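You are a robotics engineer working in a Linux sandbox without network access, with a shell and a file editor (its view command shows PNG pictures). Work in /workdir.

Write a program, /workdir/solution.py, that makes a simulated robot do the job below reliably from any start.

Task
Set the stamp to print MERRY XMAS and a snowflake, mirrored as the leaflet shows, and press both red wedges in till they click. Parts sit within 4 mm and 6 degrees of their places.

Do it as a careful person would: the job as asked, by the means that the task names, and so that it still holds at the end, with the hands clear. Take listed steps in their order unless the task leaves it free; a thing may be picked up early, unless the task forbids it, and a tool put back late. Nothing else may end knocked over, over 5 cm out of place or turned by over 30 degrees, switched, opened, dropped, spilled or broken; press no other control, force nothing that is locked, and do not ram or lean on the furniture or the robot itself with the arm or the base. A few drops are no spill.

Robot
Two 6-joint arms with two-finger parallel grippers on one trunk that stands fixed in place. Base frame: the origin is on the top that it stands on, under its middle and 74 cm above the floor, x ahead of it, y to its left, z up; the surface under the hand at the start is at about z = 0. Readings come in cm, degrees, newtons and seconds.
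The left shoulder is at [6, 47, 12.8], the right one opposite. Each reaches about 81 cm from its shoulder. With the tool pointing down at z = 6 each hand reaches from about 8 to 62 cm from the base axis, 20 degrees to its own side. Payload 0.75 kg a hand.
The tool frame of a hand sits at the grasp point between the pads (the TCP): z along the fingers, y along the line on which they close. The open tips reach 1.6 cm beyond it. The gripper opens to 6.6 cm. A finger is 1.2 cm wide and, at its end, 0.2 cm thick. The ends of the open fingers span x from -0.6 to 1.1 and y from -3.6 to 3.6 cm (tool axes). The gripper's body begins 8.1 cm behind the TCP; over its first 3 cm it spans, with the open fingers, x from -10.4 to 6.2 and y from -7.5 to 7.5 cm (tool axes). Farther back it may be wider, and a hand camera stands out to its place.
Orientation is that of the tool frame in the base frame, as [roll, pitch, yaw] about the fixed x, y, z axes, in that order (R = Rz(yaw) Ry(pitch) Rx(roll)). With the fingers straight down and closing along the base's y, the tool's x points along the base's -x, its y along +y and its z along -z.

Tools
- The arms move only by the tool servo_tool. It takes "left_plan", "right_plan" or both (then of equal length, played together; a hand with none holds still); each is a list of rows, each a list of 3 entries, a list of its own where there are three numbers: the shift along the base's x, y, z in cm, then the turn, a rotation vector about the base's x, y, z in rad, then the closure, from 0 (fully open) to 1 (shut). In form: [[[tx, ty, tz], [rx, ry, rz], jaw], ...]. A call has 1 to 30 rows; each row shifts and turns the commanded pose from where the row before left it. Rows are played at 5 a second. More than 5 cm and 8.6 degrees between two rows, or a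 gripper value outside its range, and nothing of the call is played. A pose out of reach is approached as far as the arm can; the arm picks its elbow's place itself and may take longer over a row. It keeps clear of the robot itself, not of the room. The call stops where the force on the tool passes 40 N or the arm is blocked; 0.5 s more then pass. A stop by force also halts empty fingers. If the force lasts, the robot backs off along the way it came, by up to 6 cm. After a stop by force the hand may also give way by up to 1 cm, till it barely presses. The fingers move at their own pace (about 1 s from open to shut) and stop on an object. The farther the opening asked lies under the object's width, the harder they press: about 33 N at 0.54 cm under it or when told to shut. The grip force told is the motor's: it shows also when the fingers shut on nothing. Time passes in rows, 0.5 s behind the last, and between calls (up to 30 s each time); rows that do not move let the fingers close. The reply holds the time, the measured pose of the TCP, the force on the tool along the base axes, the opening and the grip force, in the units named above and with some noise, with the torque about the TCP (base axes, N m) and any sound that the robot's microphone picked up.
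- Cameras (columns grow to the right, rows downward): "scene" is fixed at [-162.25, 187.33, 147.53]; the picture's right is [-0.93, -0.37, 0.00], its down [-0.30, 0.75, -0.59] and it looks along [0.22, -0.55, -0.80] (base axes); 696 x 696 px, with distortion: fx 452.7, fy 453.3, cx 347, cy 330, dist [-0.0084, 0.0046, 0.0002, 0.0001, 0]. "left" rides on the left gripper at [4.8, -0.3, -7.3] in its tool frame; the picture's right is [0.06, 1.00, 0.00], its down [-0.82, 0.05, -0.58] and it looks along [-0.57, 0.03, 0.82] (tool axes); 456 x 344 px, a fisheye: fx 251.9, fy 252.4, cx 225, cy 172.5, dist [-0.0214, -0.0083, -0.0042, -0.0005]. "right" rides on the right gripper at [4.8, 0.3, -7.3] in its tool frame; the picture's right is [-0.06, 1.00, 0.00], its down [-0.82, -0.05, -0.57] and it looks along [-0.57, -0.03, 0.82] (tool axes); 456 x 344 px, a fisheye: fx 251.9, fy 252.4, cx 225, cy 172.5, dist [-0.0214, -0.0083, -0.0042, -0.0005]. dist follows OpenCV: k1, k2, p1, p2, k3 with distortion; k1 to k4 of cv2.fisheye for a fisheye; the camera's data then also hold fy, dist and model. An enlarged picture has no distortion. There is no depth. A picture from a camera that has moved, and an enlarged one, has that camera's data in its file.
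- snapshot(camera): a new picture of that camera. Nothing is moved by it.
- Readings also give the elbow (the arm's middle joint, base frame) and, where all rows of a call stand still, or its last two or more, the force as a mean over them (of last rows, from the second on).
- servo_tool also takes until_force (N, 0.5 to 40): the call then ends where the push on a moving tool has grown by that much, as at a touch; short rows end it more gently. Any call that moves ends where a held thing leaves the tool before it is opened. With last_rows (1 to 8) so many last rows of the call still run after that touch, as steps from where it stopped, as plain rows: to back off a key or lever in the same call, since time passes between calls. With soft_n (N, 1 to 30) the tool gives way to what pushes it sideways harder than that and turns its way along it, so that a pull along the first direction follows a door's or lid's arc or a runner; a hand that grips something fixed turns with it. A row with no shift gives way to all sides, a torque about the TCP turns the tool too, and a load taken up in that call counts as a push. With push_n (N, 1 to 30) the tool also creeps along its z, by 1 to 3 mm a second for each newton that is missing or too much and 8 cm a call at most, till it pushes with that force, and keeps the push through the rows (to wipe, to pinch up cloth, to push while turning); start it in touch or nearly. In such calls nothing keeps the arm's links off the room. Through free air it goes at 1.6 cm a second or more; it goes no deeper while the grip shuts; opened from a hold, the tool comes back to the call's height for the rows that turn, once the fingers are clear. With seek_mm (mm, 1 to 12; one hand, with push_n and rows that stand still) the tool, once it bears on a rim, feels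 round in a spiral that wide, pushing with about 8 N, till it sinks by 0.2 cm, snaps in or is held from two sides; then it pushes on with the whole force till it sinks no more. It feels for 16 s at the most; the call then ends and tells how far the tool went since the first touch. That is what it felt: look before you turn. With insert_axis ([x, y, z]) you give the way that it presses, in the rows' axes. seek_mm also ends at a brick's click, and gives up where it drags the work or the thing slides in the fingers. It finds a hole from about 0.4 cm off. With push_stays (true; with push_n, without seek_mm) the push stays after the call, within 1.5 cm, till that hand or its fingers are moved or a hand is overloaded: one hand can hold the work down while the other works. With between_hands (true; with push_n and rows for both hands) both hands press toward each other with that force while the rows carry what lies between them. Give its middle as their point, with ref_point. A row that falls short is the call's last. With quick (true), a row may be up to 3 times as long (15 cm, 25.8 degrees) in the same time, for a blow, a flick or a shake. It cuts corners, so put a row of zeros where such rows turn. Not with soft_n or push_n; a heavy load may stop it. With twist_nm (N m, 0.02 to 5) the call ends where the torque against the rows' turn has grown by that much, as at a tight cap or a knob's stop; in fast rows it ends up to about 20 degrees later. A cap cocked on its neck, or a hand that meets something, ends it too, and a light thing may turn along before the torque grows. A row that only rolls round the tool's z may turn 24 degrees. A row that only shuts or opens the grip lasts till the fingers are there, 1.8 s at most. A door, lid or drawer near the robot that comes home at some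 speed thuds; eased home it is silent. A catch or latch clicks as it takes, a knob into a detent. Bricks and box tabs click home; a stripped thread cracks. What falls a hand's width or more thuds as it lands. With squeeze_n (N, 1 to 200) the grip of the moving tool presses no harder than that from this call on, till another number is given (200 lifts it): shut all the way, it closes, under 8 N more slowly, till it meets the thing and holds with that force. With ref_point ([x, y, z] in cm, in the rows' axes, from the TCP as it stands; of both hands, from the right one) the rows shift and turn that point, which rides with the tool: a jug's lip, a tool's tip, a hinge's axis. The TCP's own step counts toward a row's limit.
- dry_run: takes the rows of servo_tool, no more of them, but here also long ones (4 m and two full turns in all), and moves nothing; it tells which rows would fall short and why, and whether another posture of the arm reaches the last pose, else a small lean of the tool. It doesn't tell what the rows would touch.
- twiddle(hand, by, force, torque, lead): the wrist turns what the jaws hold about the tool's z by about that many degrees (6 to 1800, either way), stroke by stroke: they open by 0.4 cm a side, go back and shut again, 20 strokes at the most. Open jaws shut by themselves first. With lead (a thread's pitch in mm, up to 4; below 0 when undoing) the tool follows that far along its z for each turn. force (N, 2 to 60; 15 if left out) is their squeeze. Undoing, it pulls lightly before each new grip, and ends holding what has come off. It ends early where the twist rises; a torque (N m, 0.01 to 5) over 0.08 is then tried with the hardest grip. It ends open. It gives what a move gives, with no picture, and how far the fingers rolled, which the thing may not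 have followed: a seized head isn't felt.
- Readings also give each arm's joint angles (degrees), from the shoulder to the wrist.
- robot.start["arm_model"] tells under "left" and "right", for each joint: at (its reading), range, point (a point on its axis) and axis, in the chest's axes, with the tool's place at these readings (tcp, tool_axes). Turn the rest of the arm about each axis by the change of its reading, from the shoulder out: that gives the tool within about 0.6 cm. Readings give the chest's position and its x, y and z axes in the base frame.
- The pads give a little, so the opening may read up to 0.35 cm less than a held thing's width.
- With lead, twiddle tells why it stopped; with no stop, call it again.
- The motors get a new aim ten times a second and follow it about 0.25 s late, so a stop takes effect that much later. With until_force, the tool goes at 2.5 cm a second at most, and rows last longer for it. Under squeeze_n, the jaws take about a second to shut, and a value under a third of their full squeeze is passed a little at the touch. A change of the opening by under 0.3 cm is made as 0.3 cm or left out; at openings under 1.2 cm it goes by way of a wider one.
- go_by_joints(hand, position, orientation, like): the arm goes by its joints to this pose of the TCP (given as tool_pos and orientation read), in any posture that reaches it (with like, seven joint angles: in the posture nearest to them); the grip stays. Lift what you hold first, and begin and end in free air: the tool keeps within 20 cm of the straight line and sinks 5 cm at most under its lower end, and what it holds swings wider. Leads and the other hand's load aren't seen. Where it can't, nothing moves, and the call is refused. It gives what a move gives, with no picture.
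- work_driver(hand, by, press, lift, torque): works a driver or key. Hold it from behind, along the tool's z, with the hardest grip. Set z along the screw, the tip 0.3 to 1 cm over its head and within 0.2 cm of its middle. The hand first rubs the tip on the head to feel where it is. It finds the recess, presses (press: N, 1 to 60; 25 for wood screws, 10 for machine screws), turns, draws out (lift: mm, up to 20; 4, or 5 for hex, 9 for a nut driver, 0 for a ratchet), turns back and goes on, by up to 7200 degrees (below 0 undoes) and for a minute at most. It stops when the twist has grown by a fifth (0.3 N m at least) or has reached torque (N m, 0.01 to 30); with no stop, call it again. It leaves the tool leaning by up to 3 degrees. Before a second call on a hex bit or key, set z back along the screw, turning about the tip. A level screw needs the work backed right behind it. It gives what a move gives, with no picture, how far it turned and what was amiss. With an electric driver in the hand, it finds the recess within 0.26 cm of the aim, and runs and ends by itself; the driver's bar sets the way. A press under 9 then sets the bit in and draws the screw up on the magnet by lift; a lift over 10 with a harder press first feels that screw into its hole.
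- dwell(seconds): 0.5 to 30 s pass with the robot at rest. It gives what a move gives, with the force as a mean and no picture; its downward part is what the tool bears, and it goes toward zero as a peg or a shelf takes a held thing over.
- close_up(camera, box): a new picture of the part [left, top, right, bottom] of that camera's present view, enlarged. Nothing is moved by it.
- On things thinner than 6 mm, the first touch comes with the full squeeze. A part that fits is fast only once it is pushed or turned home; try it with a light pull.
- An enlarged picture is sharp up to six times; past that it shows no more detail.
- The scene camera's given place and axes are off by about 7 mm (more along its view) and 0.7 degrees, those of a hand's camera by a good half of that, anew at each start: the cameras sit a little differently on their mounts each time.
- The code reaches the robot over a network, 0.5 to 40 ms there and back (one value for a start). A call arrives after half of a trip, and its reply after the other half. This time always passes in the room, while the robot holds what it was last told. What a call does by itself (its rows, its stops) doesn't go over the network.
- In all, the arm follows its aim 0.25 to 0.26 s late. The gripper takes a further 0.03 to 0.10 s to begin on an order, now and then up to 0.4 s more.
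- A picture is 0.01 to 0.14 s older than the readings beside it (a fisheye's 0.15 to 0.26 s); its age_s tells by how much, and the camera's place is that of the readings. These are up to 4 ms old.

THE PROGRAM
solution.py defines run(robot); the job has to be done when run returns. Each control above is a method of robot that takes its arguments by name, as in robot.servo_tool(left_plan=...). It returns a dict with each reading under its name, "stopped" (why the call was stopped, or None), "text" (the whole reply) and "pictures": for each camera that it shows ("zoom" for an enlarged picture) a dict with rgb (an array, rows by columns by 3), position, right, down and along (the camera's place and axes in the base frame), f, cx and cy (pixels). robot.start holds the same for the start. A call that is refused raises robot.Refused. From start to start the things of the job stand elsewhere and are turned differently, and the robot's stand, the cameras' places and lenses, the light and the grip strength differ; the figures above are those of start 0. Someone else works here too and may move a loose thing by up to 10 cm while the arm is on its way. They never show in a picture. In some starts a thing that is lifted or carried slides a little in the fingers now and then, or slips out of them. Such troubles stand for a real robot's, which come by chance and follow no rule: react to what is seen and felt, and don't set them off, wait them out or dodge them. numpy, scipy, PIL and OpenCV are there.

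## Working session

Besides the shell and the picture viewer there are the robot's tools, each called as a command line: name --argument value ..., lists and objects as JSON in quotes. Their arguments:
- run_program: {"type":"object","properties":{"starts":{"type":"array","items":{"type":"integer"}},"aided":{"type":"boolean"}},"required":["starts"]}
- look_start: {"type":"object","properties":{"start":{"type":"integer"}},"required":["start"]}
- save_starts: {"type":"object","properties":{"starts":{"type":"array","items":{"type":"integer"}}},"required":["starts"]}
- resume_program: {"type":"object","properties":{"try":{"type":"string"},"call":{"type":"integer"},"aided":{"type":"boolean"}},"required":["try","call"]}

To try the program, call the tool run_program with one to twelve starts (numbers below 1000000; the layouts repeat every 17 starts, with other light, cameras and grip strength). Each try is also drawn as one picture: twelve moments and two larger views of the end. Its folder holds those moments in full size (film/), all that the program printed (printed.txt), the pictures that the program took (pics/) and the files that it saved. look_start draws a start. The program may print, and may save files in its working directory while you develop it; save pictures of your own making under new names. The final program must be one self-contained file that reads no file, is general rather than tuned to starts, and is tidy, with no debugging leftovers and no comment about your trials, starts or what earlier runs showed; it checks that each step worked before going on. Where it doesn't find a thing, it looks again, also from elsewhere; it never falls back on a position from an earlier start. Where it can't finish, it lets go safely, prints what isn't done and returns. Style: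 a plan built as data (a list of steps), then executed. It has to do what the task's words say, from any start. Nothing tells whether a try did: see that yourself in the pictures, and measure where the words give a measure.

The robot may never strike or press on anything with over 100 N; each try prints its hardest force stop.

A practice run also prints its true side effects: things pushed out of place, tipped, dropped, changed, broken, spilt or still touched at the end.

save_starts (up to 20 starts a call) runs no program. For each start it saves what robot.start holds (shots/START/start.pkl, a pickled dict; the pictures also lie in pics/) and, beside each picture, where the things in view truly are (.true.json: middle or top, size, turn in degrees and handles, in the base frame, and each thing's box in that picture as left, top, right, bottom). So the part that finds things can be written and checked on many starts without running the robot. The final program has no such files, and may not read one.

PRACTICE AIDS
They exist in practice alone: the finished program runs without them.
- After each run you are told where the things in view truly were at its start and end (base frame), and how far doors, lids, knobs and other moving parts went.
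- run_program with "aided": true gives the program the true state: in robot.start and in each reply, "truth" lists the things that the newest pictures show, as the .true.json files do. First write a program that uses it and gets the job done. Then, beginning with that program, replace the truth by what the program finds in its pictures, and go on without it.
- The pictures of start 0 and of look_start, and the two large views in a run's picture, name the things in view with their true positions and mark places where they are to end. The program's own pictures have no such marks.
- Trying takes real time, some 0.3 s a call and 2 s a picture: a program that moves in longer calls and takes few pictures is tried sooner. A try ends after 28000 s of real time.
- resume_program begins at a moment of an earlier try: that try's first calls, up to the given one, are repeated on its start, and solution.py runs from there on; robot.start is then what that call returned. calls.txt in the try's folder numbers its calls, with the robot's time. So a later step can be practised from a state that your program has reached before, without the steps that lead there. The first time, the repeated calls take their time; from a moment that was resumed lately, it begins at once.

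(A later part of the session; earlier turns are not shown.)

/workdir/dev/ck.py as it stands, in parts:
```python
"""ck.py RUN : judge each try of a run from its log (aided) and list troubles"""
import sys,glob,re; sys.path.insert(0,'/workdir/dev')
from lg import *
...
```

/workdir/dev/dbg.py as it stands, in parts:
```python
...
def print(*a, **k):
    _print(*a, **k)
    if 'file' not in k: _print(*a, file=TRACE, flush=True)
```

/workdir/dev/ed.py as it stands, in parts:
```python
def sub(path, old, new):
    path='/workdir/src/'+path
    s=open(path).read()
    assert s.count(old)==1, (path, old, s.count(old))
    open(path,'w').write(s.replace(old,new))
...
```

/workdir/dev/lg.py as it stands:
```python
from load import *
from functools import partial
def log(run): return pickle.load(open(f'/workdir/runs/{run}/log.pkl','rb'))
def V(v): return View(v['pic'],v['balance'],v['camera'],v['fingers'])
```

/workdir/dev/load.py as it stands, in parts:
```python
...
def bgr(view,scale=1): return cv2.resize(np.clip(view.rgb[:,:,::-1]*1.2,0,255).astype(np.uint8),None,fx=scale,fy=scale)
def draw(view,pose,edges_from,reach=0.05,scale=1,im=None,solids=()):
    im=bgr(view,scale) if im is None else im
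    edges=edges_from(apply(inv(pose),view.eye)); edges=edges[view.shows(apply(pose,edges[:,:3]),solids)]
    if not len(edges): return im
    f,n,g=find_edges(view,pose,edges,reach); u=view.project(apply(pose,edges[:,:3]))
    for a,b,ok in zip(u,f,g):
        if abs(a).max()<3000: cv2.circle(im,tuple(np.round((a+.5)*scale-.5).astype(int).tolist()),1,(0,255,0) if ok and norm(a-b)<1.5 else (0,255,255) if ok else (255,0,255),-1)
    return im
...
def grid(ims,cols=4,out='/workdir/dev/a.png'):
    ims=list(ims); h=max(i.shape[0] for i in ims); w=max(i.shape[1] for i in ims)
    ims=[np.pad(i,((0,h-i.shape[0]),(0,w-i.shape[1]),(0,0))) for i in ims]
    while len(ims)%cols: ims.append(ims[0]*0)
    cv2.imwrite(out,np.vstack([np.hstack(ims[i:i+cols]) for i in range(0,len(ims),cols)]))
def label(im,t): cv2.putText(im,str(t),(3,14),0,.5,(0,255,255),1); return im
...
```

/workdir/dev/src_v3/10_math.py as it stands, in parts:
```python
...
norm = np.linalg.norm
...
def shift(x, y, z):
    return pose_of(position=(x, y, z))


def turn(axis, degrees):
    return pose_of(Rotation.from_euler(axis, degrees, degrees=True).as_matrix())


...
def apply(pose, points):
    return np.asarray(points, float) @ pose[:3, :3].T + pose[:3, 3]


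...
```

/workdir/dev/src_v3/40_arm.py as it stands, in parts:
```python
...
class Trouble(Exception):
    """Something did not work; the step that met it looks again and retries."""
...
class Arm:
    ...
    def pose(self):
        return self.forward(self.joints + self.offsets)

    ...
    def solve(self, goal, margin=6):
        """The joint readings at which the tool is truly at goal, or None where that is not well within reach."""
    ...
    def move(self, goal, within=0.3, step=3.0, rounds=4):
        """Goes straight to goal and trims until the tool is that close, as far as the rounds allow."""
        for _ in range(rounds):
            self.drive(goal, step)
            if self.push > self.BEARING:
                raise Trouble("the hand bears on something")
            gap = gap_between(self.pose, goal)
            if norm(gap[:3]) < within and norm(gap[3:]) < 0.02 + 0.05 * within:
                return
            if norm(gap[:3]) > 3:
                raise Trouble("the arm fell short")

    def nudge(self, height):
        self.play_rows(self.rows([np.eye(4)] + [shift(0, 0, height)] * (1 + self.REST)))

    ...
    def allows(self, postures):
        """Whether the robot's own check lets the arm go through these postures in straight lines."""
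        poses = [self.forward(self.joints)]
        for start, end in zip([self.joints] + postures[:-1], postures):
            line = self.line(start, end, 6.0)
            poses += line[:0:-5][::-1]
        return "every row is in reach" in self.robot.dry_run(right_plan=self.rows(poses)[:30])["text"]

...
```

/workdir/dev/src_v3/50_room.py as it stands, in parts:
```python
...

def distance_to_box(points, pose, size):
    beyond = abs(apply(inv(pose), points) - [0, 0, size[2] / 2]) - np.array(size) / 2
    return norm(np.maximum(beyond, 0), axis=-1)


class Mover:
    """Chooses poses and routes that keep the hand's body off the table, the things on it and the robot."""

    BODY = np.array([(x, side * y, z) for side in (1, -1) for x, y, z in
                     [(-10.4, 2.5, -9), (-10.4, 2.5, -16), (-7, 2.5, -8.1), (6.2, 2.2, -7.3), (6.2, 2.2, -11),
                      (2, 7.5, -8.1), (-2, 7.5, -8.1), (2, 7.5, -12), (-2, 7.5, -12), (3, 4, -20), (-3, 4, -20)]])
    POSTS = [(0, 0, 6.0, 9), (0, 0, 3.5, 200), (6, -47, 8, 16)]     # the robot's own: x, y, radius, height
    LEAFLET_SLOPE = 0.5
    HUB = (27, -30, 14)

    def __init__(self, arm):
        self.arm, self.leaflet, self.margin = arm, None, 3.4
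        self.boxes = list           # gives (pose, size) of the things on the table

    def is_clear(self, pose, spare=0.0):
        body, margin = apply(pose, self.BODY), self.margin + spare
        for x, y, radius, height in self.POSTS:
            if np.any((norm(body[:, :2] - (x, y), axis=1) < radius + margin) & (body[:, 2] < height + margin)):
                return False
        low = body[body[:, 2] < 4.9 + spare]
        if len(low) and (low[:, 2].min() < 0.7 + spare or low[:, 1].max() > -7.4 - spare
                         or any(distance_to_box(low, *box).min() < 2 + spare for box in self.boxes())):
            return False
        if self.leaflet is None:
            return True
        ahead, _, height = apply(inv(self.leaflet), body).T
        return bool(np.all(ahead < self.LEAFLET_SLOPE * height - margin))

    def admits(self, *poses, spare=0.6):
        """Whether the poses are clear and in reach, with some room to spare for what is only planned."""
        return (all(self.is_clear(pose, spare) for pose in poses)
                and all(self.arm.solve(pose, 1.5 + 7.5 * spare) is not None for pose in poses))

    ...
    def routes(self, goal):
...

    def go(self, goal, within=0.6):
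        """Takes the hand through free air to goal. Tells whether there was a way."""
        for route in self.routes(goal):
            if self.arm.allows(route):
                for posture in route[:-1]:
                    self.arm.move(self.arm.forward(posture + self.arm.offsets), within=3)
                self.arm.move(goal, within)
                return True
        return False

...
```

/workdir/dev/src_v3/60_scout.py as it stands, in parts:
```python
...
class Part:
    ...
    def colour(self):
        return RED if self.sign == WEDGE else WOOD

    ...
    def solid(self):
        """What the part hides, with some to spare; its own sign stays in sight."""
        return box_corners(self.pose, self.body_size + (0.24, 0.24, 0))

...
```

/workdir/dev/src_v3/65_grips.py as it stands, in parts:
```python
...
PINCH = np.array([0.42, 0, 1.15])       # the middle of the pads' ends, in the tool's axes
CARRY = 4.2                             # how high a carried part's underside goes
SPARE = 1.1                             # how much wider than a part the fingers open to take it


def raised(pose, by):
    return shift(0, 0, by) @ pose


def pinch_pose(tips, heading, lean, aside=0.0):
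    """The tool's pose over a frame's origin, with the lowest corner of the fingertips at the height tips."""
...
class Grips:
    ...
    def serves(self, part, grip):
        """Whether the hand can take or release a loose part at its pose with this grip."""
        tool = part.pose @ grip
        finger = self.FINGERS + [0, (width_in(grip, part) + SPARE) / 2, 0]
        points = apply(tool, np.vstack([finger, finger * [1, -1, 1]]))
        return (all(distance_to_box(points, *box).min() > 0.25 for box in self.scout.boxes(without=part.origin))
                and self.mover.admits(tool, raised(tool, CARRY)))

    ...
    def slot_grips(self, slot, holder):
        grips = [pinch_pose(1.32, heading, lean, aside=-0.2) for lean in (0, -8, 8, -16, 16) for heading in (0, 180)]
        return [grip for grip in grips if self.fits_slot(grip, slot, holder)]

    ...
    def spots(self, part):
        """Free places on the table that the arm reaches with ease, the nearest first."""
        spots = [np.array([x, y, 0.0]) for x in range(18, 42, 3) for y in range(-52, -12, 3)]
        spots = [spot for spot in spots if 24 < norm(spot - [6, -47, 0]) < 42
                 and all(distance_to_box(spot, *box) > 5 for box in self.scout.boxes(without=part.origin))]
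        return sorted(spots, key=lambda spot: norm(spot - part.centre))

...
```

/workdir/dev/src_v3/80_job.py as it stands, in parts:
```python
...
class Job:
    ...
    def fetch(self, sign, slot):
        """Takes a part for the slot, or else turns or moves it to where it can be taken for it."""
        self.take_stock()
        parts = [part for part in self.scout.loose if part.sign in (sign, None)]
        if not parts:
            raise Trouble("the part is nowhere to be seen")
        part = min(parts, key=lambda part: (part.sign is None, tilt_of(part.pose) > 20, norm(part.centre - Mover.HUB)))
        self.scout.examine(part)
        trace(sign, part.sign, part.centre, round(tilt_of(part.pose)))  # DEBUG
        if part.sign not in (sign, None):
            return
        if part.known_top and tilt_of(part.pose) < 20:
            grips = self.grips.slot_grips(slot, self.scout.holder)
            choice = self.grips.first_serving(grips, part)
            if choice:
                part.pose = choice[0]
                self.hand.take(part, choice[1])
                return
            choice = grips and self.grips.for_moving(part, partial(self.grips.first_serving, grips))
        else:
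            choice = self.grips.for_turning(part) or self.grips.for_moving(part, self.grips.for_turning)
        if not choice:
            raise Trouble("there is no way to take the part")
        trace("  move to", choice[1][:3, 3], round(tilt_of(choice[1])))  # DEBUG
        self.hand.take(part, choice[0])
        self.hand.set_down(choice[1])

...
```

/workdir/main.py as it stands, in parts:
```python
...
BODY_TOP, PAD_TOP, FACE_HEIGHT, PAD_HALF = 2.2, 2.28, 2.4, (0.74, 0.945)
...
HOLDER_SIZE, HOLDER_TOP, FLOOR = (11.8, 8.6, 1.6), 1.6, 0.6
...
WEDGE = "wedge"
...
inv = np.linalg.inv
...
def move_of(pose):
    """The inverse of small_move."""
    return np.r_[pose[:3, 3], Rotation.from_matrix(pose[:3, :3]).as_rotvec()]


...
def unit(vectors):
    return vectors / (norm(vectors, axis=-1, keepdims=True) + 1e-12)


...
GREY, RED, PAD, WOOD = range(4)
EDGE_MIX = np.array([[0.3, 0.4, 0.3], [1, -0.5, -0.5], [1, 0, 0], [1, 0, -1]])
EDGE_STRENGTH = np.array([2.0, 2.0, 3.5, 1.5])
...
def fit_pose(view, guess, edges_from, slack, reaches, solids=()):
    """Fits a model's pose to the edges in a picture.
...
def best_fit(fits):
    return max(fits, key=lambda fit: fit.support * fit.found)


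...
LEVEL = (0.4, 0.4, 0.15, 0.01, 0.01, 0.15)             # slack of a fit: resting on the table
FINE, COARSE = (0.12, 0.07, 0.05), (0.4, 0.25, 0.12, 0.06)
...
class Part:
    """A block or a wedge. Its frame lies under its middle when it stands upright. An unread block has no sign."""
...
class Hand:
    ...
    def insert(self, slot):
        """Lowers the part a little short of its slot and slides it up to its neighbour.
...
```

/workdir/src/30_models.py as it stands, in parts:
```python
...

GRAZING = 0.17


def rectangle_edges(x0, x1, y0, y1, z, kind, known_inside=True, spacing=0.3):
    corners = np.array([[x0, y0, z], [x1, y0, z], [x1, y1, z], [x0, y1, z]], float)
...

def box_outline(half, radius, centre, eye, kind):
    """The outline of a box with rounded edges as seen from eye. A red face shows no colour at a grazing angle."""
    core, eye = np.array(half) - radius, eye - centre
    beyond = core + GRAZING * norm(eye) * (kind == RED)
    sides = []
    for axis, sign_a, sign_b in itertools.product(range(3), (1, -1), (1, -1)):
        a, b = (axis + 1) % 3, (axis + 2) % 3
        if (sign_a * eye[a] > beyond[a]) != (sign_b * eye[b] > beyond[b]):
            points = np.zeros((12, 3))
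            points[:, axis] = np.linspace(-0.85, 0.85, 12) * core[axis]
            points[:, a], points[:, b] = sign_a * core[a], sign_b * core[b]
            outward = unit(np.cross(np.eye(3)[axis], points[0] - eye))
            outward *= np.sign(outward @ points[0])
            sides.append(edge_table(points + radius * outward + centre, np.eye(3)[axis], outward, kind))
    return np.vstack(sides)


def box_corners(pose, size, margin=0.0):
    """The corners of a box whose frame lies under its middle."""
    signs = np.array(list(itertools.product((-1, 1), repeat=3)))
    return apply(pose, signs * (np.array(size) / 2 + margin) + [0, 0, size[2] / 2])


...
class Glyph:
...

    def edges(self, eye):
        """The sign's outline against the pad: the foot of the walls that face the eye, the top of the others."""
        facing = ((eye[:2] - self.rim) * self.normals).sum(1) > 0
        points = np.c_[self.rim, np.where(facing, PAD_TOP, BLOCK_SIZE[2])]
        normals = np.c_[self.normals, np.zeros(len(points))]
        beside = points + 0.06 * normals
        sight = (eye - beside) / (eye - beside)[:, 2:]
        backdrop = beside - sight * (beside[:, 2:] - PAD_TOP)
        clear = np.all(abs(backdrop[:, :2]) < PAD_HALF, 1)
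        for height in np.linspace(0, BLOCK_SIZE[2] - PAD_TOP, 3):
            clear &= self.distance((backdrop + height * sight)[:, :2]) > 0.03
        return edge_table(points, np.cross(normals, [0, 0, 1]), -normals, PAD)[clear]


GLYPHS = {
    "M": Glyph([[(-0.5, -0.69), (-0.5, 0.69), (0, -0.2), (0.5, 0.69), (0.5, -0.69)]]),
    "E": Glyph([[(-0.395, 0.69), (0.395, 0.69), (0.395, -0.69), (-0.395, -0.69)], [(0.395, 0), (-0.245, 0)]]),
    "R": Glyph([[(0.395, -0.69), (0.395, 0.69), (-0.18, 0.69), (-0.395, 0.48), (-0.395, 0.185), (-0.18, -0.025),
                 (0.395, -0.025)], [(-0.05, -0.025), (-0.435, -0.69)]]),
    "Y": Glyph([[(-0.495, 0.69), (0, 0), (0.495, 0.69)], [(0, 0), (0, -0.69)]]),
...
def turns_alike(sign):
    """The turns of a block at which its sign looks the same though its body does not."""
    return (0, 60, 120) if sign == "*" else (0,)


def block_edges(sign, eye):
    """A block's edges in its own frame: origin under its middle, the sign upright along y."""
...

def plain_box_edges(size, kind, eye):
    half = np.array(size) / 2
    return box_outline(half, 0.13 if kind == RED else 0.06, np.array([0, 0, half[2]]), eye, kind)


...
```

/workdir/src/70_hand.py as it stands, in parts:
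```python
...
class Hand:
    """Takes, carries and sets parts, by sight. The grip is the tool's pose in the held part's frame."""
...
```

```bash
cd /workdir; cat > /tmp/e.py <<'EOF'
import sys; sys.path.insert(0,'/workdir/dev')
from ed import *
sub('50_room.py','''    def is_clear(self, pose, spare=0.0):
        body, margin = apply(pose, self.BODY), self.margin + spare
        for x, y, radius, height in self.POSTS:
            if np.any((norm(body[:, :2] - (x, y), axis=1) < radius + margin) & (body[:, 2] < height + margin)):
                return False
''','''    def room_at(self, pose):
        """How far the hand's body is from the robot's own posts."""
        body = apply(pose, self.BODY)[:, None]
        beside, above = norm(body[..., :2] - self.POSTS[:, :2], axis=2) - self.POSTS[:, 2], body[..., 2] - self.POSTS[:, 3]
        return np.hypot(np.maximum(beside, 0), np.maximum(above, 0)).min()

    def is_clear(self, pose, spare=0.0):
        body, margin = apply(pose, self.BODY), self.margin + spare
        if self.room_at(pose) < margin:
            return False
''')
sub('50_room.py','''    POSTS = [(0, 0, 6.0, 9), (0, 0, 3.5, 200), (6, -47, 8, 16)]     # the robot's own: x, y, radius, height''',
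'''    POSTS = np.array([(0, 0, 6.0, 9), (0, 0, 3.5, 200), (6, -47, 8, 16)])     # the robot's own: x, y, radius, height''')
sub('50_room.py','''    def go(self, goal, within=0.6):''','''    def reaches(self, pose):
        """Whether the hand can come down to an admitted pose. Close to the robot, its own check has the last word."""
        lowest = self.arm.solve(shift(0, 0, -0.4) @ pose, margin=1)
        return self.room_at(pose) > 6 or lowest is not None and any(
            self.arm.allows(route + [lowest]) for route in self.routes(raised(pose, CARRY)))

    def go(self, goal, within=0.6):''')
sub('50_room.py','''def distance_to_box(''','''CARRY = 4.2         # how high a carried part's underside goes


def distance_to_box(''')
sub('65_grips.py','''CARRY = 4.2                             # how high a carried part's underside goes
''','')
sub('65_grips.py','''def raised(pose, by):
    return shift(0, 0, by) @ pose


''','')
sub('10_math.py','''def turn(axis, degrees):''','''def raised(pose, by):
    return shift(0, 0, by) @ pose


def turn(axis, degrees):''')
sub('50_room.py','shift(0, 0, -0.4) @ pose','raised(pose, -0.4)')
sub('65_grips.py','''                and self.mover.admits(tool, raised(tool, CARRY)))''','''                and self.mover.admits(tool, raised(tool, CARRY)) and self.mover.reaches(tool))''')
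sub('65_grips.py','if 24 < norm(spot - [6, -47, 0]) < 42','if 27 < norm(spot - [6, -47, 0]) < 43')
sub('80_job.py','''            grips = self.grips.slot_grips(slot, self.scout.holder)
''','''            grips = [grip for grip in self.grips.slot_grips(slot, self.scout.holder)
                     if self.mover.reaches(self.scout.holder @ slot @ grip)]
''')
sub('40_arm.py','''            if norm(gap[:3]) > 3:
                raise Trouble("the arm fell short")
''','''            if norm(gap[:3]) > 3:
                break
        if norm(gap[:3]) > within + 0.8:
            raise Trouble("the arm fell short")
''')
EOF
python3 /tmp/e.py; grep -n "While" -B9 -A3 runs/021_start32/trace.txt | cut -c1-170; grep -c " press " runs/021_start13/trace.txt; grep -n " press " -B3 runs/021_start13/trace.txt | cut -c1-150 | head -60
```

```text
39-145      h 0.88 65 [0.03 0.01 0.02] [ 0.   -0.01 -0.01]
40-145         at [3.76 2.24 0.65] [ 0.6 -0.   0.1] F [-0.81, -6.65, 3.6]
41-147   firm 0.86 61 0.005
42-147      h 0.88 61 [0.25 0.01 0.02] [0.02 0.01 0.02]
43-147         at [3.98 2.21 0.64] [ 0.2  0.3 -0.1] F [-0.16, -7.22, 3.13]
44-152      h 0.97 116 [0.01 0.01 0.02] [-0.04 -0.01 -0.  ]
45-152   seated M 0.88 81 [0.01 0.01 0.01] [0.  0.3 0. ]
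46-152 E E [ 31.6  -12.57   1.25] 0
47-157   loc 0.0 0 [-0.4 -0.4  0. ]
48:While setting E in row 1: a part is not where it was.
49-   at call 157
50-183 survey *AEMRRSXYww
51-183 E E [ 24.   -14.26   1.25] 0
--
338-510      h 0.92 141 [0.01 0.02 0.02] [-0.02 -0.02 -0.  ]
339-510         at [-2.3  -2.18  0.61] [ 0.5 -0.2 -0.4] F [-0.96, -4.82, 0.21]
340-515      h 0.86 174 [0.01 0.01 0.02] [-0.07  0.03 -0.06]
341-515   seated * 0.87 65 [ 0.   -0.01 -0.01] [-0.  -0.3 -0.5]
342-519   ribs [0.09 0.   0.   0.  ] [0.54 0.84 0.  ]
343-519 wedge wedge [ 26.88 -34.24   0.81] 90
344-519   move to [ 26.99 -34.17   0.09] 10
345-523   loc 1.0 48 [-0.    0.02  0.05]
346-525   loc 1.0 48 [-0.02 -0.02 -0.03]
347:While setting the wedge in row 1: the hand bears on something.
348-   at call 529
349-556 survey ww
350-560   ribs [0.1 0.  0.  0. ] [0.54 0.84 0.  ]
28
335-485    touch [0.46, 0.6, 1.91] -0.17
336-486    touch [0.46, 0.34, 2.56] -0.31
337-487    touch [-0.2, 0.0, 8.27] -0.33
338:488    press [-0.01, 0.71, 10.12] [ 0.01  0.01 -0.  ] 0
339:489    press [0.22, 1.18, 13.13] [ 0.01  0.01 -0.01] 0
340:490    press [0.65, 0.44, 14.02] [-0.04  0.03 -0.12] 1
--
400-607         at [-3.99 -2.2   1.11] [ 0.3 -0.3 -0.1] F [0.68, 0.2, 1.91]
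401-608    touch [0.15, 1.1, 3.58] -0.11
402-609    touch [-0.2, 0.58, 6.38] -0.18
403:610    press [-2.29, 0.0, 14.85] [ 0.    0.01 -0.02] 1
404:611    press [-1.48, 0.31, 14.4] [ 0.    0.01 -0.02] 1
405:612    press [-2.8, -0.03, 17.3] [-0.01  0.02 -0.05] 1
406:613    press [-1.04, 0.51, 18.8] [-0.02  0.04 -0.05] 1
407:614    press [-1.65, 1.42, 21.36] [-0.02  0.05 -0.06] 1
408:615    press [-1.7, 0.67, 22.28] [-0.03  0.06 -0.08] 1
409:616    press [4.69, 3.78, 15.6] [-0.11  0.1  -0.65] 1
410:617    press [8.75, 5.07, 10.98] [-0.12  0.11 -0.67] 1
411:618    press [7.78, 4.66, 13.95] [-0.12  0.11 -0.7 ] 1
412:619    press [8.46, 4.63, 14.6] [-0.12  0.13 -0.72] 1
413:620    press [8.54, 5.04, 18.06] [-0.13  0.13 -0.76] 1
414:621    press [8.66, 5.03, 20.5] [-0.15  0.12 -0.78] 1
415:622    press [8.84, 4.3, 23.89] [-0.15  0.13 -0.8 ] 1
416:623    press [8.09, 4.21, 25.51] [-0.15  0.13 -0.81] 1
417:624    press [7.52, 4.67, 26.57] [-0.16  0.13 -0.82] 1
418:625    press [10.12, 6.04, 28.74] [-0.15  0.13 -0.84] 1
419:626    press [8.11, 5.12, 31.31] [-0.16  0.13 -0.86] 1
420:627    press [10.65, 6.12, 31.54] [-0.17  0.13 -0.87] 1
421:628    press [10.41, 4.41, 33.56] [-0.19  0.12 -0.94] 1
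--
426-643    touch [0.76, -0.03, 1.45] -0.21
427-644    touch [0.25, 0.31, 3.51] -0.29
428-645    touch [0.52, 0.63, 7.22] -0.3
429:646    press [0.12, -0.28, 11.35] [ 0.02  0.01 -0.02] 1
430:647    press [-1.72, 0.08, 14.52] [ 0.01  0.01 -0.03] 1
431:648    press [-0.85, -0.24, 15.54] [ 0.02  0.   -0.03] 1
432:649    press [-0.72, -0.09, 18.62] [ 0.01  0.01 -0.04] 1
433:650    press [0.57, 0.06, 19.56] [ 0.01 -0.02 -0.09] 1
434:651    press [0.38, 0.41, 21.94] [-0.02  0.02 -0.19] 2
```

```bash
cd /workdir; cat > dev/show.py <<'EOF'
import sys; sys.path.insert(0,'/workdir/dev')
from lg import *
def show(run, a, b):
    L=log(run); print('==',run)
    for n,name,k,rep in L['calls']:
        if a<=n<=b:
            t=rep.get('text','')
            if name=='dry_run': print(n,name,t[:220])
            elif name=='servo_tool': print(n,len(k.get('right_plan',[])),rep['right_tool_pos'],rep['right_orientation'],rep['right_joint angles'],'w',rep['right_grip_width'],rep['stopped'],rep.get('right_mean force'),rep.get('heard') or '')
            else: print(n,name)
if __name__=='__main__': show(sys.argv[1],int(sys.argv[2]),int(sys.argv[3]))
EOF
python3 dev/show.py 021_start32 519 534; python3 - <<'EOF'
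import sys; sys.path.insert(0,'/workdir/dev')
from lg import *
L=log('021_start32')
for v in L['views']:
    if 519<=v['n']<=562 and 'relocate' in v['who'] : print(v['n'],v['pose'][:3,3],v['state']['offsets'],[ (t['name'],t.get('centre')) for t in v['truth'] if 'wedge' in t['name']], [p[1][:3,3] for p in v['state']['loose']])
EOF
sed -n 349,362p runs/021_start32/trace.txt | cut -c1-150
```

```text
== 021_start32
519 close_up
520 dry_run every row is in reach
521 19 [28.56, -34.49, 5.64] [-177.1, -39.1, -119.5] [40.7, 15.2, 0.0, 114.3, -15.2, 87.3, -15.0] w 6.57 None [-2.95, -2.3, 0.01] 
522 3 [28.58, -34.48, 5.65] [-176.9, -39.1, -119.8] [40.7, 15.2, 0.0, 114.3, -15.2, 87.3, -14.8] w 3.07 None [-2.25, -1.79, 0.31] 
523 close_up
524 5 [28.48, -34.51, 3.35] [-177.0, -38.5, -119.6] [40.7, 17.6, 0.0, 115.8, -15.2, 82.8, -14.0] w 3.07 None [0.41, 0.58, 1.33] 
525 close_up
526 5 [28.44, -34.53, 1.68] [-177.1, -38.5, -119.6] [40.6, 19.9, 0.0, 116.5, -15.2, 80.0, -13.3] w 3.07 None [0.97, 1.24, 2.94] 
527 5 [28.44, -34.53, 1.68] [-177.0, -38.2, -119.6] [40.6, 19.7, 0.0, 116.7, -15.2, 79.8, -13.3] w 3.07 None [2.23, 2.56, 9.84] 
528 5 [28.44, -34.54, 1.68] [-177.0, -38.2, -119.6] [40.6, 19.7, 0.0, 116.7, -15.2, 79.8, -13.3] w 3.07 None [0.25, 0.45, 11.44] 
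529 5 [28.45, -34.54, 1.68] [-177.0, -38.2, -119.6] [40.6, 19.6, 0.0, 116.7, -15.2, 79.7, -13.3] w 3.1 None [-0.93, 0.87, 14.6] 
530 4 [28.45, -34.54, 1.68] [-177.0, -38.1, -119.6] [40.6, 19.6, 0.0, 116.7, -15.2, 79.7, -13.3] w 3.1 None [-0.36, 0.72, 11.02] 
531 4 [28.45, -34.54, 1.68] [-177.0, -38.1, -119.6] [40.6, 19.6, 0.0, 116.7, -15.2, 79.7, -13.3] w 3.07 None [0.25, 1.29, 6.96] 
532 4 [28.44, -34.53, 1.69] [-177.0, -38.1, -119.6] [40.7, 19.6, 0.0, 116.7, -15.2, 79.7, -13.3] w 3.07 None [0.8, 1.45, 3.04] 
533 3 [28.73, -34.68, 1.73] [-176.4, -37.8, -119.7] [40.4, 19.4, 0.0, 116.7, -15.8, 79.4, -13.2] w 4.15 None [2.6, 0.15, 1.56] 
534 6 [28.84, -34.35, 6.03] [-176.3, -37.2, -120.2] [40.4, 13.9, 0.0, 114.4, -15.1, 86.4, -14.9] w 4.19 None [-0.27, -0.28, -2.3] 
523 [ 27.49 -33.28   5.67] [ 0.   -0.01 -0.    0.08 -0.    0.03] [('red wedge', [46.6, -12.9, 0.7]), ('red wedge', [27.2, -35.1, 0.7])] [array([ 26.34, -35.09,   0.81]), array([ 45.06, -12.18,   0.71])]
525 [ 27.41 -33.31   3.38] [ 0.   -0.01 -0.    0.08 -0.    0.03] [('red wedge', [46.6, -12.9, 0.7]), ('red wedge', [27.2, -35.1, 0.7])] [array([ 26.33, -35.06,   0.86]), array([ 45.06, -12.18,   0.71])]
556 survey ww
560   ribs [0.1 0.  0.  0. ] [0.54 0.84 0.  ]
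560 wedge wedge [ 26.88 -34.23   0.8 ] 90
560   move to [ 26.99 -34.17   0.09] 10
564   loc 1.0 48 [-0.    0.01  0.03]
567   loc 1.0 48 [-0.02 -0.02 -0.01]
570   loc 1.0 48 [0.02 0.   0.01]
571   grip 1.89 31.6 [ 0.1  -0.06 -0.06]
573   held 1.0 28 ch [-0.01  0.01 -0.  ] [ 0.4 -0.9 -0.1]
576   held 0.73 22 ch [-0.51  0.01  0.16] [ 0.1  2.3 -0. ]
578   slid? 0.79 30
578   held 0.79 30 ch [-0.25  0.06 -0.11] [-0.1 18.  -0.2]
580    touch [-1.58, 0.89, 2.01] -0.08
581    touch [-1.67, 0.69, 1.88] -0.23
```

```bash
cd /workdir; grep -n "slid?" -A1 runs/021_start{11,13,17,32}/trace.txt | cut -c1-140; cat > dev/held.py <<'EOF'
"""held.py RUN n n n : draw the held part's fit (state of the following view) over the views"""
import sys; sys.path.insert(0,'/workdir/dev')
from lg import *
def held(run,ns):
    L=log(run); ims=[]
    for i,v in enumerate(L['views']):
        if v['n'] in ns:
            view=V(v); im=bgr(view); st=L['views'][min(i+1,len(L['views'])-1)]['state']; h=v['state']['held']
            if h:
                part=Part(h[0],v['pose']@inv(st['grip'])); draw(view,part.pose,part.edges,im=im)
            ims.append(cv2.resize(label(im,f"{run[4:]} {v['n']}"),(440,440)))
    return ims
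if __name__=='__main__':
    ims=[]
    for a in sys.argv[1:]:
        run,ns=a.split(':'); ims+=held(run,[int(x) for x in ns.split(',')])
    grid(ims,4)
EOF
python3 dev/held.py 021_start32:573,576,578 
```

```text
runs/021_start11/trace.txt:317:443   slid? 0.71 20
runs/021_start11/trace.txt-318-443   held 0.71 20 ch [-0.24  0.   -0.07] [-0.1 14.   0.2]
--
runs/021_start13/trace.txt:381:596   slid? 0.69 37
runs/021_start13/trace.txt-382-596   held 0.69 37 ch [ 0.08 -0.05 -0.27] [-0.   3.6 -0.2]
--
runs/021_start13/trace.txt:384:597   slid? 0.58 32
runs/021_start13/trace.txt-385-597   held 0.58 32 ch [ 0.06 -0.01 -0.2 ] [-0.4  2.9  0.2]
--
runs/021_start17/trace.txt:316:504   slid? 0.75 21
runs/021_start17/trace.txt-317-504   held 0.75 21 ch [-0.18  0.   -0.1 ] [ 0.1 15.6 -0.1]
--
runs/021_start32/trace.txt:359:578   slid? 0.79 30
runs/021_start32/trace.txt-360-578   held 0.79 30 ch [-0.25  0.06 -0.11] [-0.1 18.  -0.2]
```

View /workdir/dev/a.png

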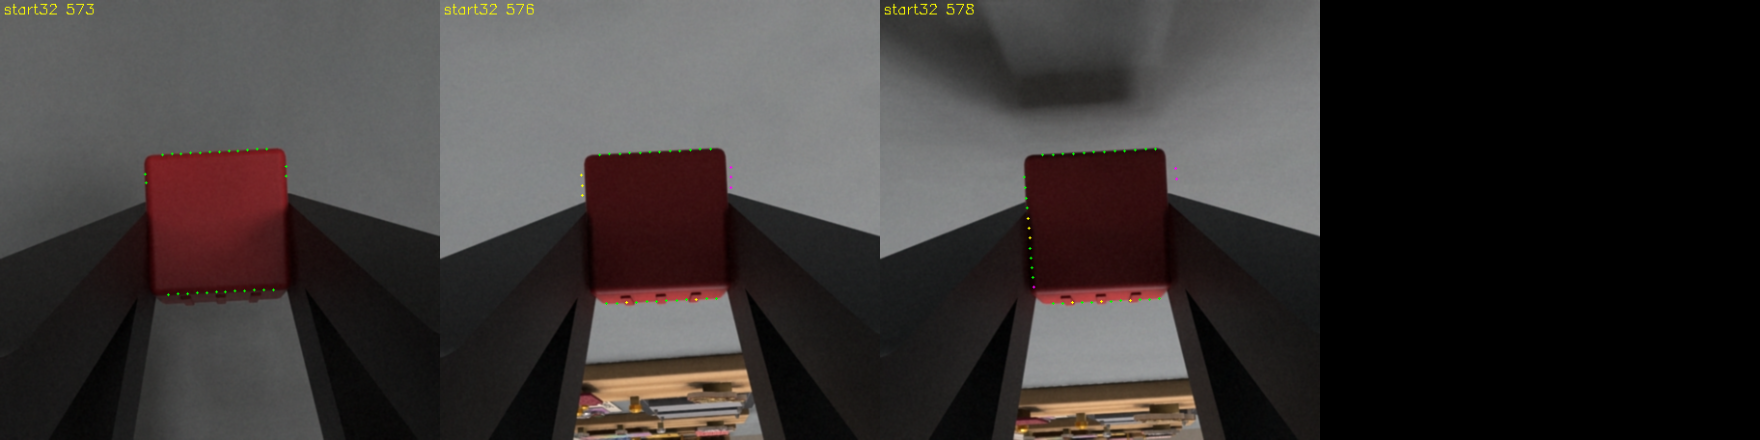

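```bash
cd /workdir; python3 dev/held.py 021_start13:591,593,596,597,599,601,603,605,607 021_start11:443 021_start17:504; sed -n 372,402p runs/021_start13/trace.txt | cut -c1-140; grep -n "\.edges" src/*.py | cut -c1-190
```

```text
565    touch [-0.97, -0.97, 4.71] -0.56
566    touch [-2.14, -1.46, 7.2] -0.57
577   ribs [0.03 0.   0.   0.  ] [-0.  0.  1.]
577 wedge wedge [ 35.73 -19.08   1.05] 0
581   loc 1.0 72 [ 0.01 -0.01  0.02]
583   loc 1.0 72 [-0.02  0.02  0.  ]
589   loc 1.0 72 [ 0.05 -0.03 -0.01]
590   grip 1.89 33.1 [ 0.    0.05 -0.14]
592   held 1.0 32 ch [ 0.07 -0.    0.04] [ 0.  -0.3  0. ]
596   slid? 0.69 37
596   held 0.69 37 ch [ 0.08 -0.05 -0.27] [-0.   3.6 -0.2]
597   firm 0.54 22 0.003
597   slid? 0.58 32
597   held 0.58 32 ch [ 0.06 -0.01 -0.2 ] [-0.4  2.9  0.2]
597      h 0.84 159 [0.02 0.01 0.02] [0.01 0.01 0.01]
597         at [-4.33 -2.26  3.69] [-0.2  6.4 -0.3] F [0.61, -0.62, 1.86]
599   firm 0.56 25 0.004
599      h 0.81 127 [0.02 0.01 0.02] [-0.02 -0.01 -0.05]
599         at [-4.39 -2.26  3.64] [-0.3  0.4  0.2] F [3.01, 1.68, -0.32]
601   firm 0.67 30 0.009
601      h 0.83 148 [0.02 0.01 0.02] [-0.    0.01  0.03]
601         at [-4.48 -2.07  1.97] [-0.1  0.2 -0.5] F [0.15, 0.34, 1.58]
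603      h 0.92 144 [0.02 0.01 0.02] [0.02 0.   0.01]
603         at [-4.16 -2.03  1.65] [ 0.6  0.1 -0.1] F [-3.4, -0.45, -0.23]
605   firm 0.7 38 0.014
605      h 0.91 148 [0.02 0.01 0.02] [-0.01 -0.03 -0.  ]
605         at [-3.91 -2.19  1.84] [ 0.3 -0.4  0.1] F [-0.43, 0.55, -2.34]
607      h 0.89 142 [0.02 0.01 0.02] [ 0.01  0.04 -0.  ]
607         at [-3.99 -2.2   1.11] [ 0.3 -0.3 -0.1] F [0.68, 0.2, 1.91]
608    touch [0.15, 1.1, 3.58] -0.11
609    touch [-0.2, 0.58, 6.38] -0.18
src/30_models.py:118:    return np.vstack([GLYPHS[sign].edges(eye), body[body[:, 2] < BODY_TOP - 0.15], pad[overhangs]])
src/60_scout.py:119:            fit = best_fit(fit_pose(view, pose @ turn("z", by), part.edges, LEVEL, FINE)
src/60_scout.py:187:        signs = [moved_edges(part.pose, GLYPHS[part.sign].edges(apply(inv(part.pose), eye))[::4])
src/60_scout.py:200:        fit = fit_pose(view, self.holder @ part.pose, part.edges, self.SEATED, (0.3, *FINE), self.holder_solids(part))
src/70_hand.py:31:            return fit_pose(view, guess, part.edges, level_slack(guess), (0.25, *FINE), self.scout.holder_solids())
src/70_hand.py:60:            return fit_pose(view, self.arm.pose @ slide @ inv(self.grip), self.part.edges, self.IN_HAND, (0.25, *FINE), solids)
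src/70_hand.py:81:        fit = fit_pose(view, self.part.pose, self.part.edges, self.FIRM, FINE, solids)
```

View /workdir/dev/a.png

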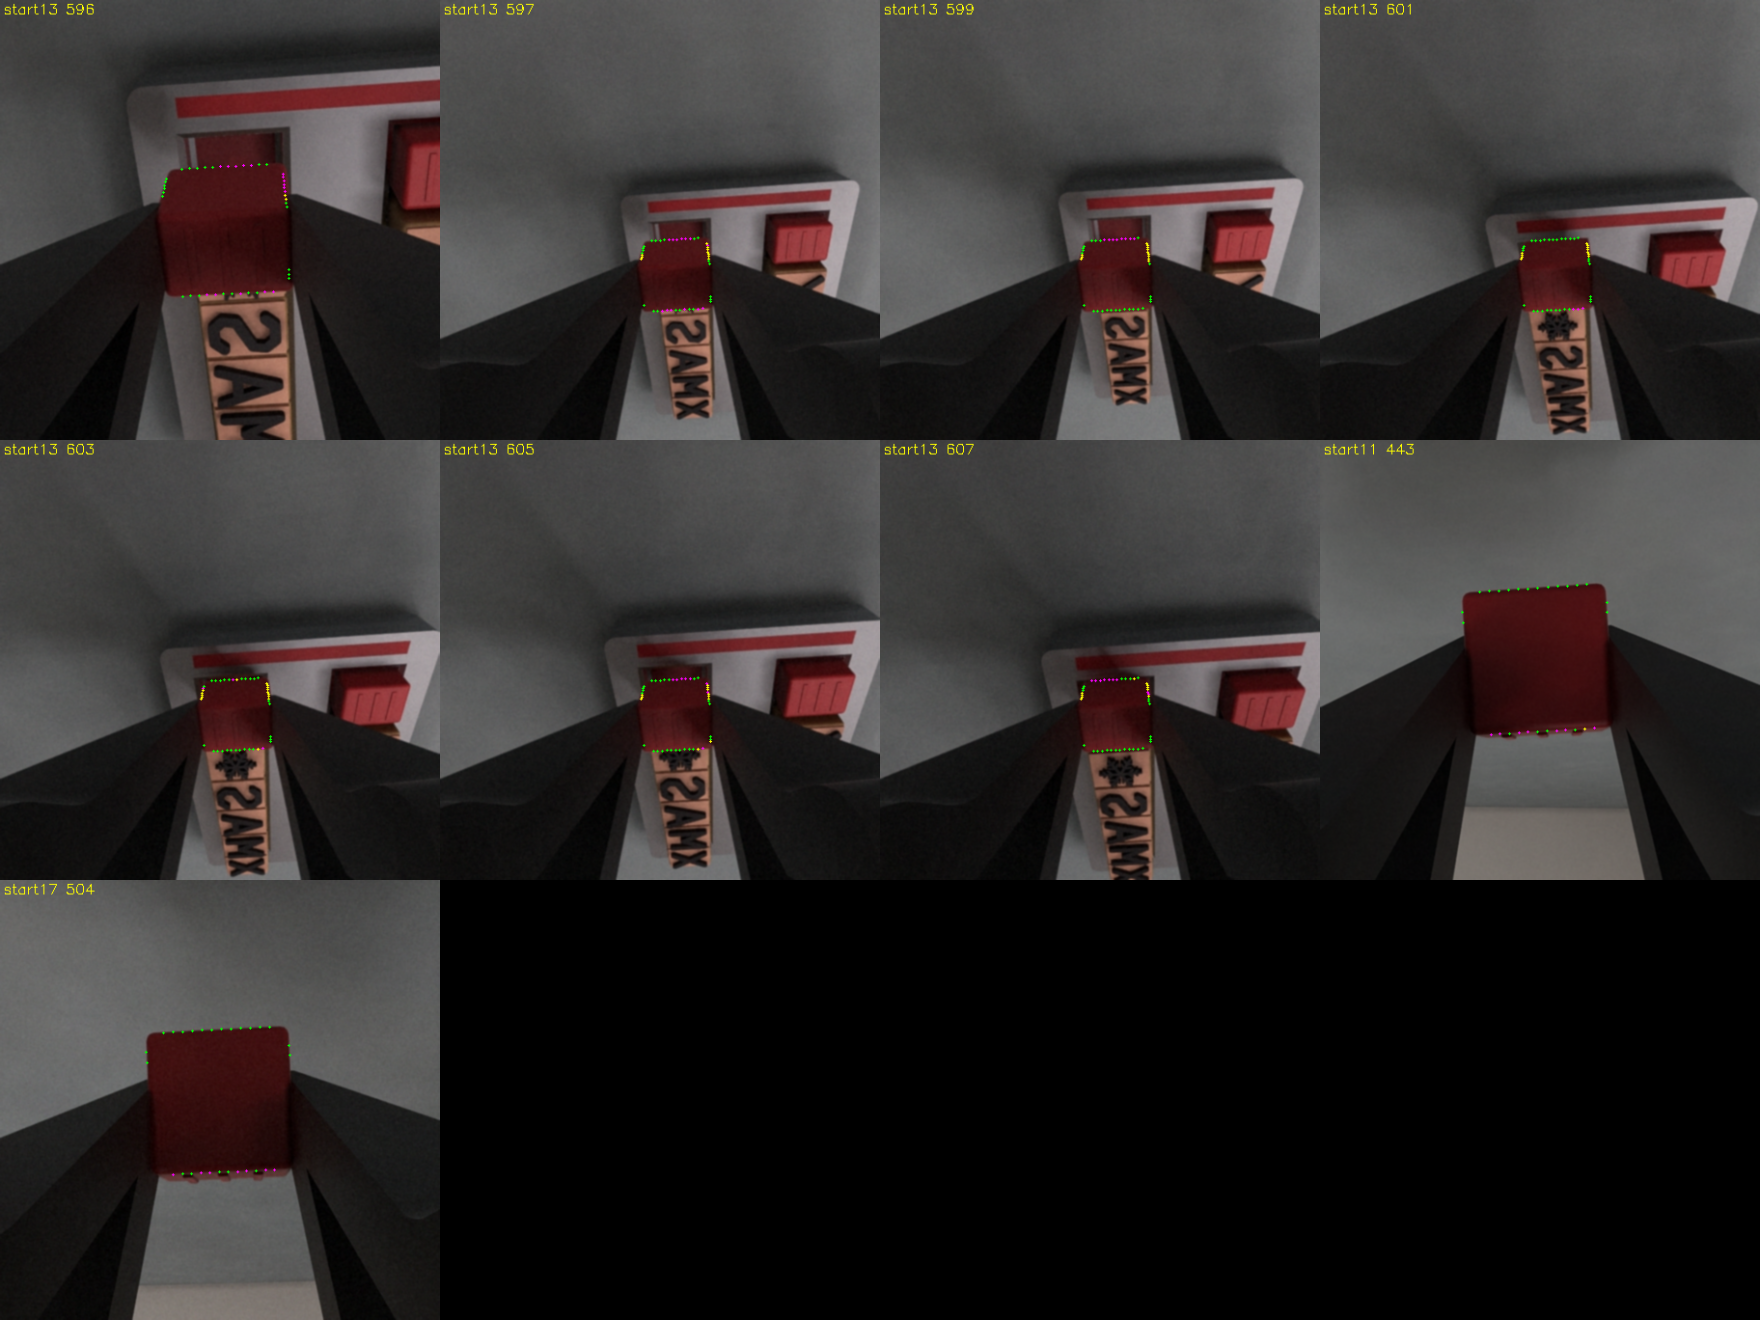

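```bash
cd /workdir; cat > /tmp/e.py <<'EOF'
import sys; sys.path.insert(0,'/workdir/dev')
from ed import *
sub('30_models.py','''GRAZING = 0.17


''','')
sub('30_models.py','''def box_outline(half, radius, centre, eye, kind):
    """The outline of a box with rounded edges as seen from eye. A red face shows no colour at a grazing angle."""
    core, eye = np.array(half) - radius, eye - centre
    beyond = core + GRAZING * norm(eye) * (kind == RED)
''','''def box_outline(half, radius, centre, eye, kind, grazing=0.0):
    """The outline of a box with rounded edges as seen from eye, without the faces seen at less than grazing (rad)."""
    core, eye = np.array(half) - radius, eye - centre
    beyond = core + grazing * norm(eye)
''')
sub('30_models.py','''def plain_box_edges(size, kind, eye):
    half = np.array(size) / 2
    return box_outline(half, 0.13 if kind == RED else 0.06, np.array([0, 0, half[2]]), eye, kind)''','''def plain_box_edges(size, kind, eye, grazing=0.0):
    half = np.array(size) / 2
    return box_outline(half, 0.13 if kind == RED else 0.06, np.array([0, 0, half[2]]), eye, kind, grazing)''')
sub('60_scout.py','''    def edges(self, eye):
        if self.sign in GLYPHS and unit(eye - (0, 0, FACE_HEIGHT))[2] > 0.3:
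            return block_edges(self.sign, eye)
        return plain_box_edges(self.body_size, self.colour, eye)
''','''    def edges(self, eye, grazing=0.0):
        if self.sign in GLYPHS and unit(eye - (0, 0, FACE_HEIGHT))[2] > 0.3:
            return block_edges(self.sign, eye)
        return plain_box_edges(self.body_size, self.colour, eye, grazing)

    def fit(self, view, guess, slack, reaches, solids=()):
        """Fits the part to a picture. At a grazing angle, a wedge's glossy face may or may not show its colour."""
        return max((fit_pose(view, guess, partial(self.edges, grazing=grazing), slack, reaches, solids)
                    for grazing in ((0, 0.25) if self.sign == WEDGE else (0,))), key=lambda fit: fit.support)
''')
sub('60_scout.py','best_fit(fit_pose(view, pose @ turn("z", by), part.edges, LEVEL, FINE)\n                           for by in turns_alike(sign))','best_fit(part.fit(view, pose @ turn("z", by), LEVEL, FINE) for by in turns_alike(sign))')
sub('60_scout.py','fit_pose(view, self.holder @ part.pose, part.edges, self.SEATED','part.fit(view, self.holder @ part.pose, self.SEATED')
sub('70_hand.py','fit_pose(view, guess, part.edges, level_slack','part.fit(view, guess, level_slack')
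sub('70_hand.py','fit_pose(view, self.arm.pose @ slide @ inv(self.grip), self.part.edges, ','self.part.fit(view, self.arm.pose @ slide @ inv(self.grip), ')
sub('70_hand.py','fit_pose(view, self.part.pose, self.part.edges, ','self.part.fit(view, self.part.pose, ')
EOF
python3 /tmp/e.py; cat > dev/heldset.py <<'EOF'
"""collect views of held parts: (run, n, who, view dict, reference grip)"""
import sys; sys.path.insert(0,'/workdir/dev')
from lg import *
out=[]
for d in sorted(glob.glob('/workdir/runs/02[01]_start*')):
    L=log(d.split('/')[-1]); ref=None
    for i,v in enumerate(L['views']):
        h=v['state'] and v['state']['held']
        if not h: ref=None; continue
        first=ref is None
        if first: ref=v['state']['grip']
        if h[0]==WEDGE or i%5==0: out.append((d.split('/')[-1],v['n'],first,v,ref))
pickle.dump(out,open('/tmp/heldset.pkl','wb')); print(len(out))
EOF
python3 dev/heldset.py; cat > /tmp/a.py <<'EOF'
import sys; sys.path.insert(0,'/workdir/dev')
import load
from lg import *
S=[s for s in pickle.load(open('/tmp/heldset.pkl','rb')) if s[3]['state']['held'][0]==WEDGE]
def solids(v):
    st=v['state']; return [apply(st['holder'],s) for s in [box_corners(np.eye(4),HOLDER_SIZE)]+[Part(p[0],p[1]).solid() for p in st['placed']]]
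for mix,stg in (([1,-.5,-.5],2.0),([.45,-.6,-.4],1.2),([.6,-.6,-.4],1.2),([.5,-1,0],1.2),([.35,-.6,-.4],1.0)):
    EDGE_MIX[RED]=mix; EDGE_STRENGTH[RED]=stg; R=[]; ref=None
    for run,n,first,v,g in S:
        view=V(v); part=Part(WEDGE,None)
        if first: ref=g
        f=part.fit(view,v['pose']@inv(ref),Hand.IN_HAND,(0.25,*FINE),solids(v))
        ch=move_of(ref@inv(v['pose'])@f.pose)
        z=apply(inv(v['state']['holder']),(v['pose']@inv(ref))[:3,3])[2]
        if first: ref=inv(f.pose)@v['pose']
        kind=0 if first else 1 if 'set_down' in v['who'] else 2 if z>1.72 else 3
        R.append((kind,f.support,f.found,norm(ch[:3]),abs(np.degrees(ch[4]))))
    R=np.array(R); print(mix)
    for k,name in enumerate(('first','set_down','over holder','sunk')):
        r=R[R[:,0]==k]; print('  ',name,len(r),'support',np.percentile(r[:,1],[0,5,50]),'found',np.percentile(r[:,2],[0,5,50]),'shift',np.percentile(r[:,3],[50,95,100]),'swing',np.percentile(r[:,4],[50,95,100]))
EOF
python3 /tmp/a.py
```

```text
737
[1, -0.5, -0.5]
   first 74 support [0.96 0.97 1.  ] found [26.  28.  33.5] shift [0.04 0.08 0.2 ] swing [0.27 2.96 5.91]
   set_down 92 support [0.57 0.59 0.94] found [16.  17.1 35.5] shift [0.02 0.3  0.49] swing [0.17 3.36 5.54]
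   over holder 197 support [0.62 0.79 0.97] found [21. 25. 31.] shift [0.02 0.21 0.29] swing [0.4  1.39 2.49]
   sunk 56 support [0.   0.34 1.  ] found [ 0.    8.25 20.  ] shift [0.03 0.13 0.34] swing [0.25 1.07 3.91]
[0.45, -0.6, -0.4]
   first 74 support [0.8  0.95 1.  ] found [24. 28. 34.] shift [0.04 0.09 0.21] swing [0.28 4.79 6.11]
   set_down 92 support [0.61 0.74 0.95] found [17.   22.55 38.  ] shift [0.02 0.29 0.54] swing [0.14 4.84 5.94]
   over holder 195 support [0.53 0.65 0.92] found [17. 21. 31.] shift [0.05 0.17 0.27] swing [1.28 3.6  5.56]
   sunk 58 support [0.   0.   0.91] found [ 0.  0. 21.] shift [0.07 0.19 0.37] swing [0.51 4.09 7.45]
[0.6, -0.6, -0.4]
   first 74 support [0.94 0.98 1.  ] found [26. 28. 41.] shift [0.04 0.09 0.21] swing [0.28 4.89 5.85]
   set_down 92 support [0.57 0.67 0.94] found [16.   19.55 37.  ] shift [0.02 0.3  0.52] swing [0.14 5.04 5.97]
   over holder 195 support [0.67 0.74 0.97] found [18. 25. 31.] shift [0.03 0.14 0.28] swing [0.92 2.67 5.65]
   sunk 58 support [0.   0.   0.93] found [ 0.  0. 21.] shift [0.05 0.17 0.37] swing [0.41 3.58 7.45]
[0.5, -1, 0]
   first 74 support [0.89 0.96 1.  ] found [26.  28.  36.5] shift [0.04 0.09 0.21] swing [0.28 4.78 5.83]
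   set_down 92 support [0.57 0.67 0.95] found [16.   19.65 39.  ] shift [0.02 0.26 0.51] swing [0.13 4.82 5.95]
   over holder 194 support [0.55 0.69 0.94] found [18. 22. 31.] shift [0.04 0.15 0.27] swing [1.14 3.3  5.61]
   sunk 59 support [0.   0.   0.92] found [ 0.  0. 22.] shift [0.07 0.19 0.37] swing [0.58 3.56 7.49]
[0.35, -0.6, -0.4]
   first 74 support [0.8  0.94 1.  ] found [24. 28. 34.] shift [0.04 0.09 0.21] swing [0.27 4.1  6.12]
   set_down 92 support [0.57 0.72 0.96] found [16.  22.  38.5] shift [0.02 0.26 0.53] swing [0.16 3.82 5.58]
   over holder 194 support [0.47 0.57 0.91] found [16. 19. 30.] shift [0.06 0.18 0.26] swing [1.42 3.57 5.19]
   sunk 59 support [0.   0.   0.88] found [ 0.  0. 20.] shift [0.07 0.19 0.37] swing [0.45 4.25 7.62]
```

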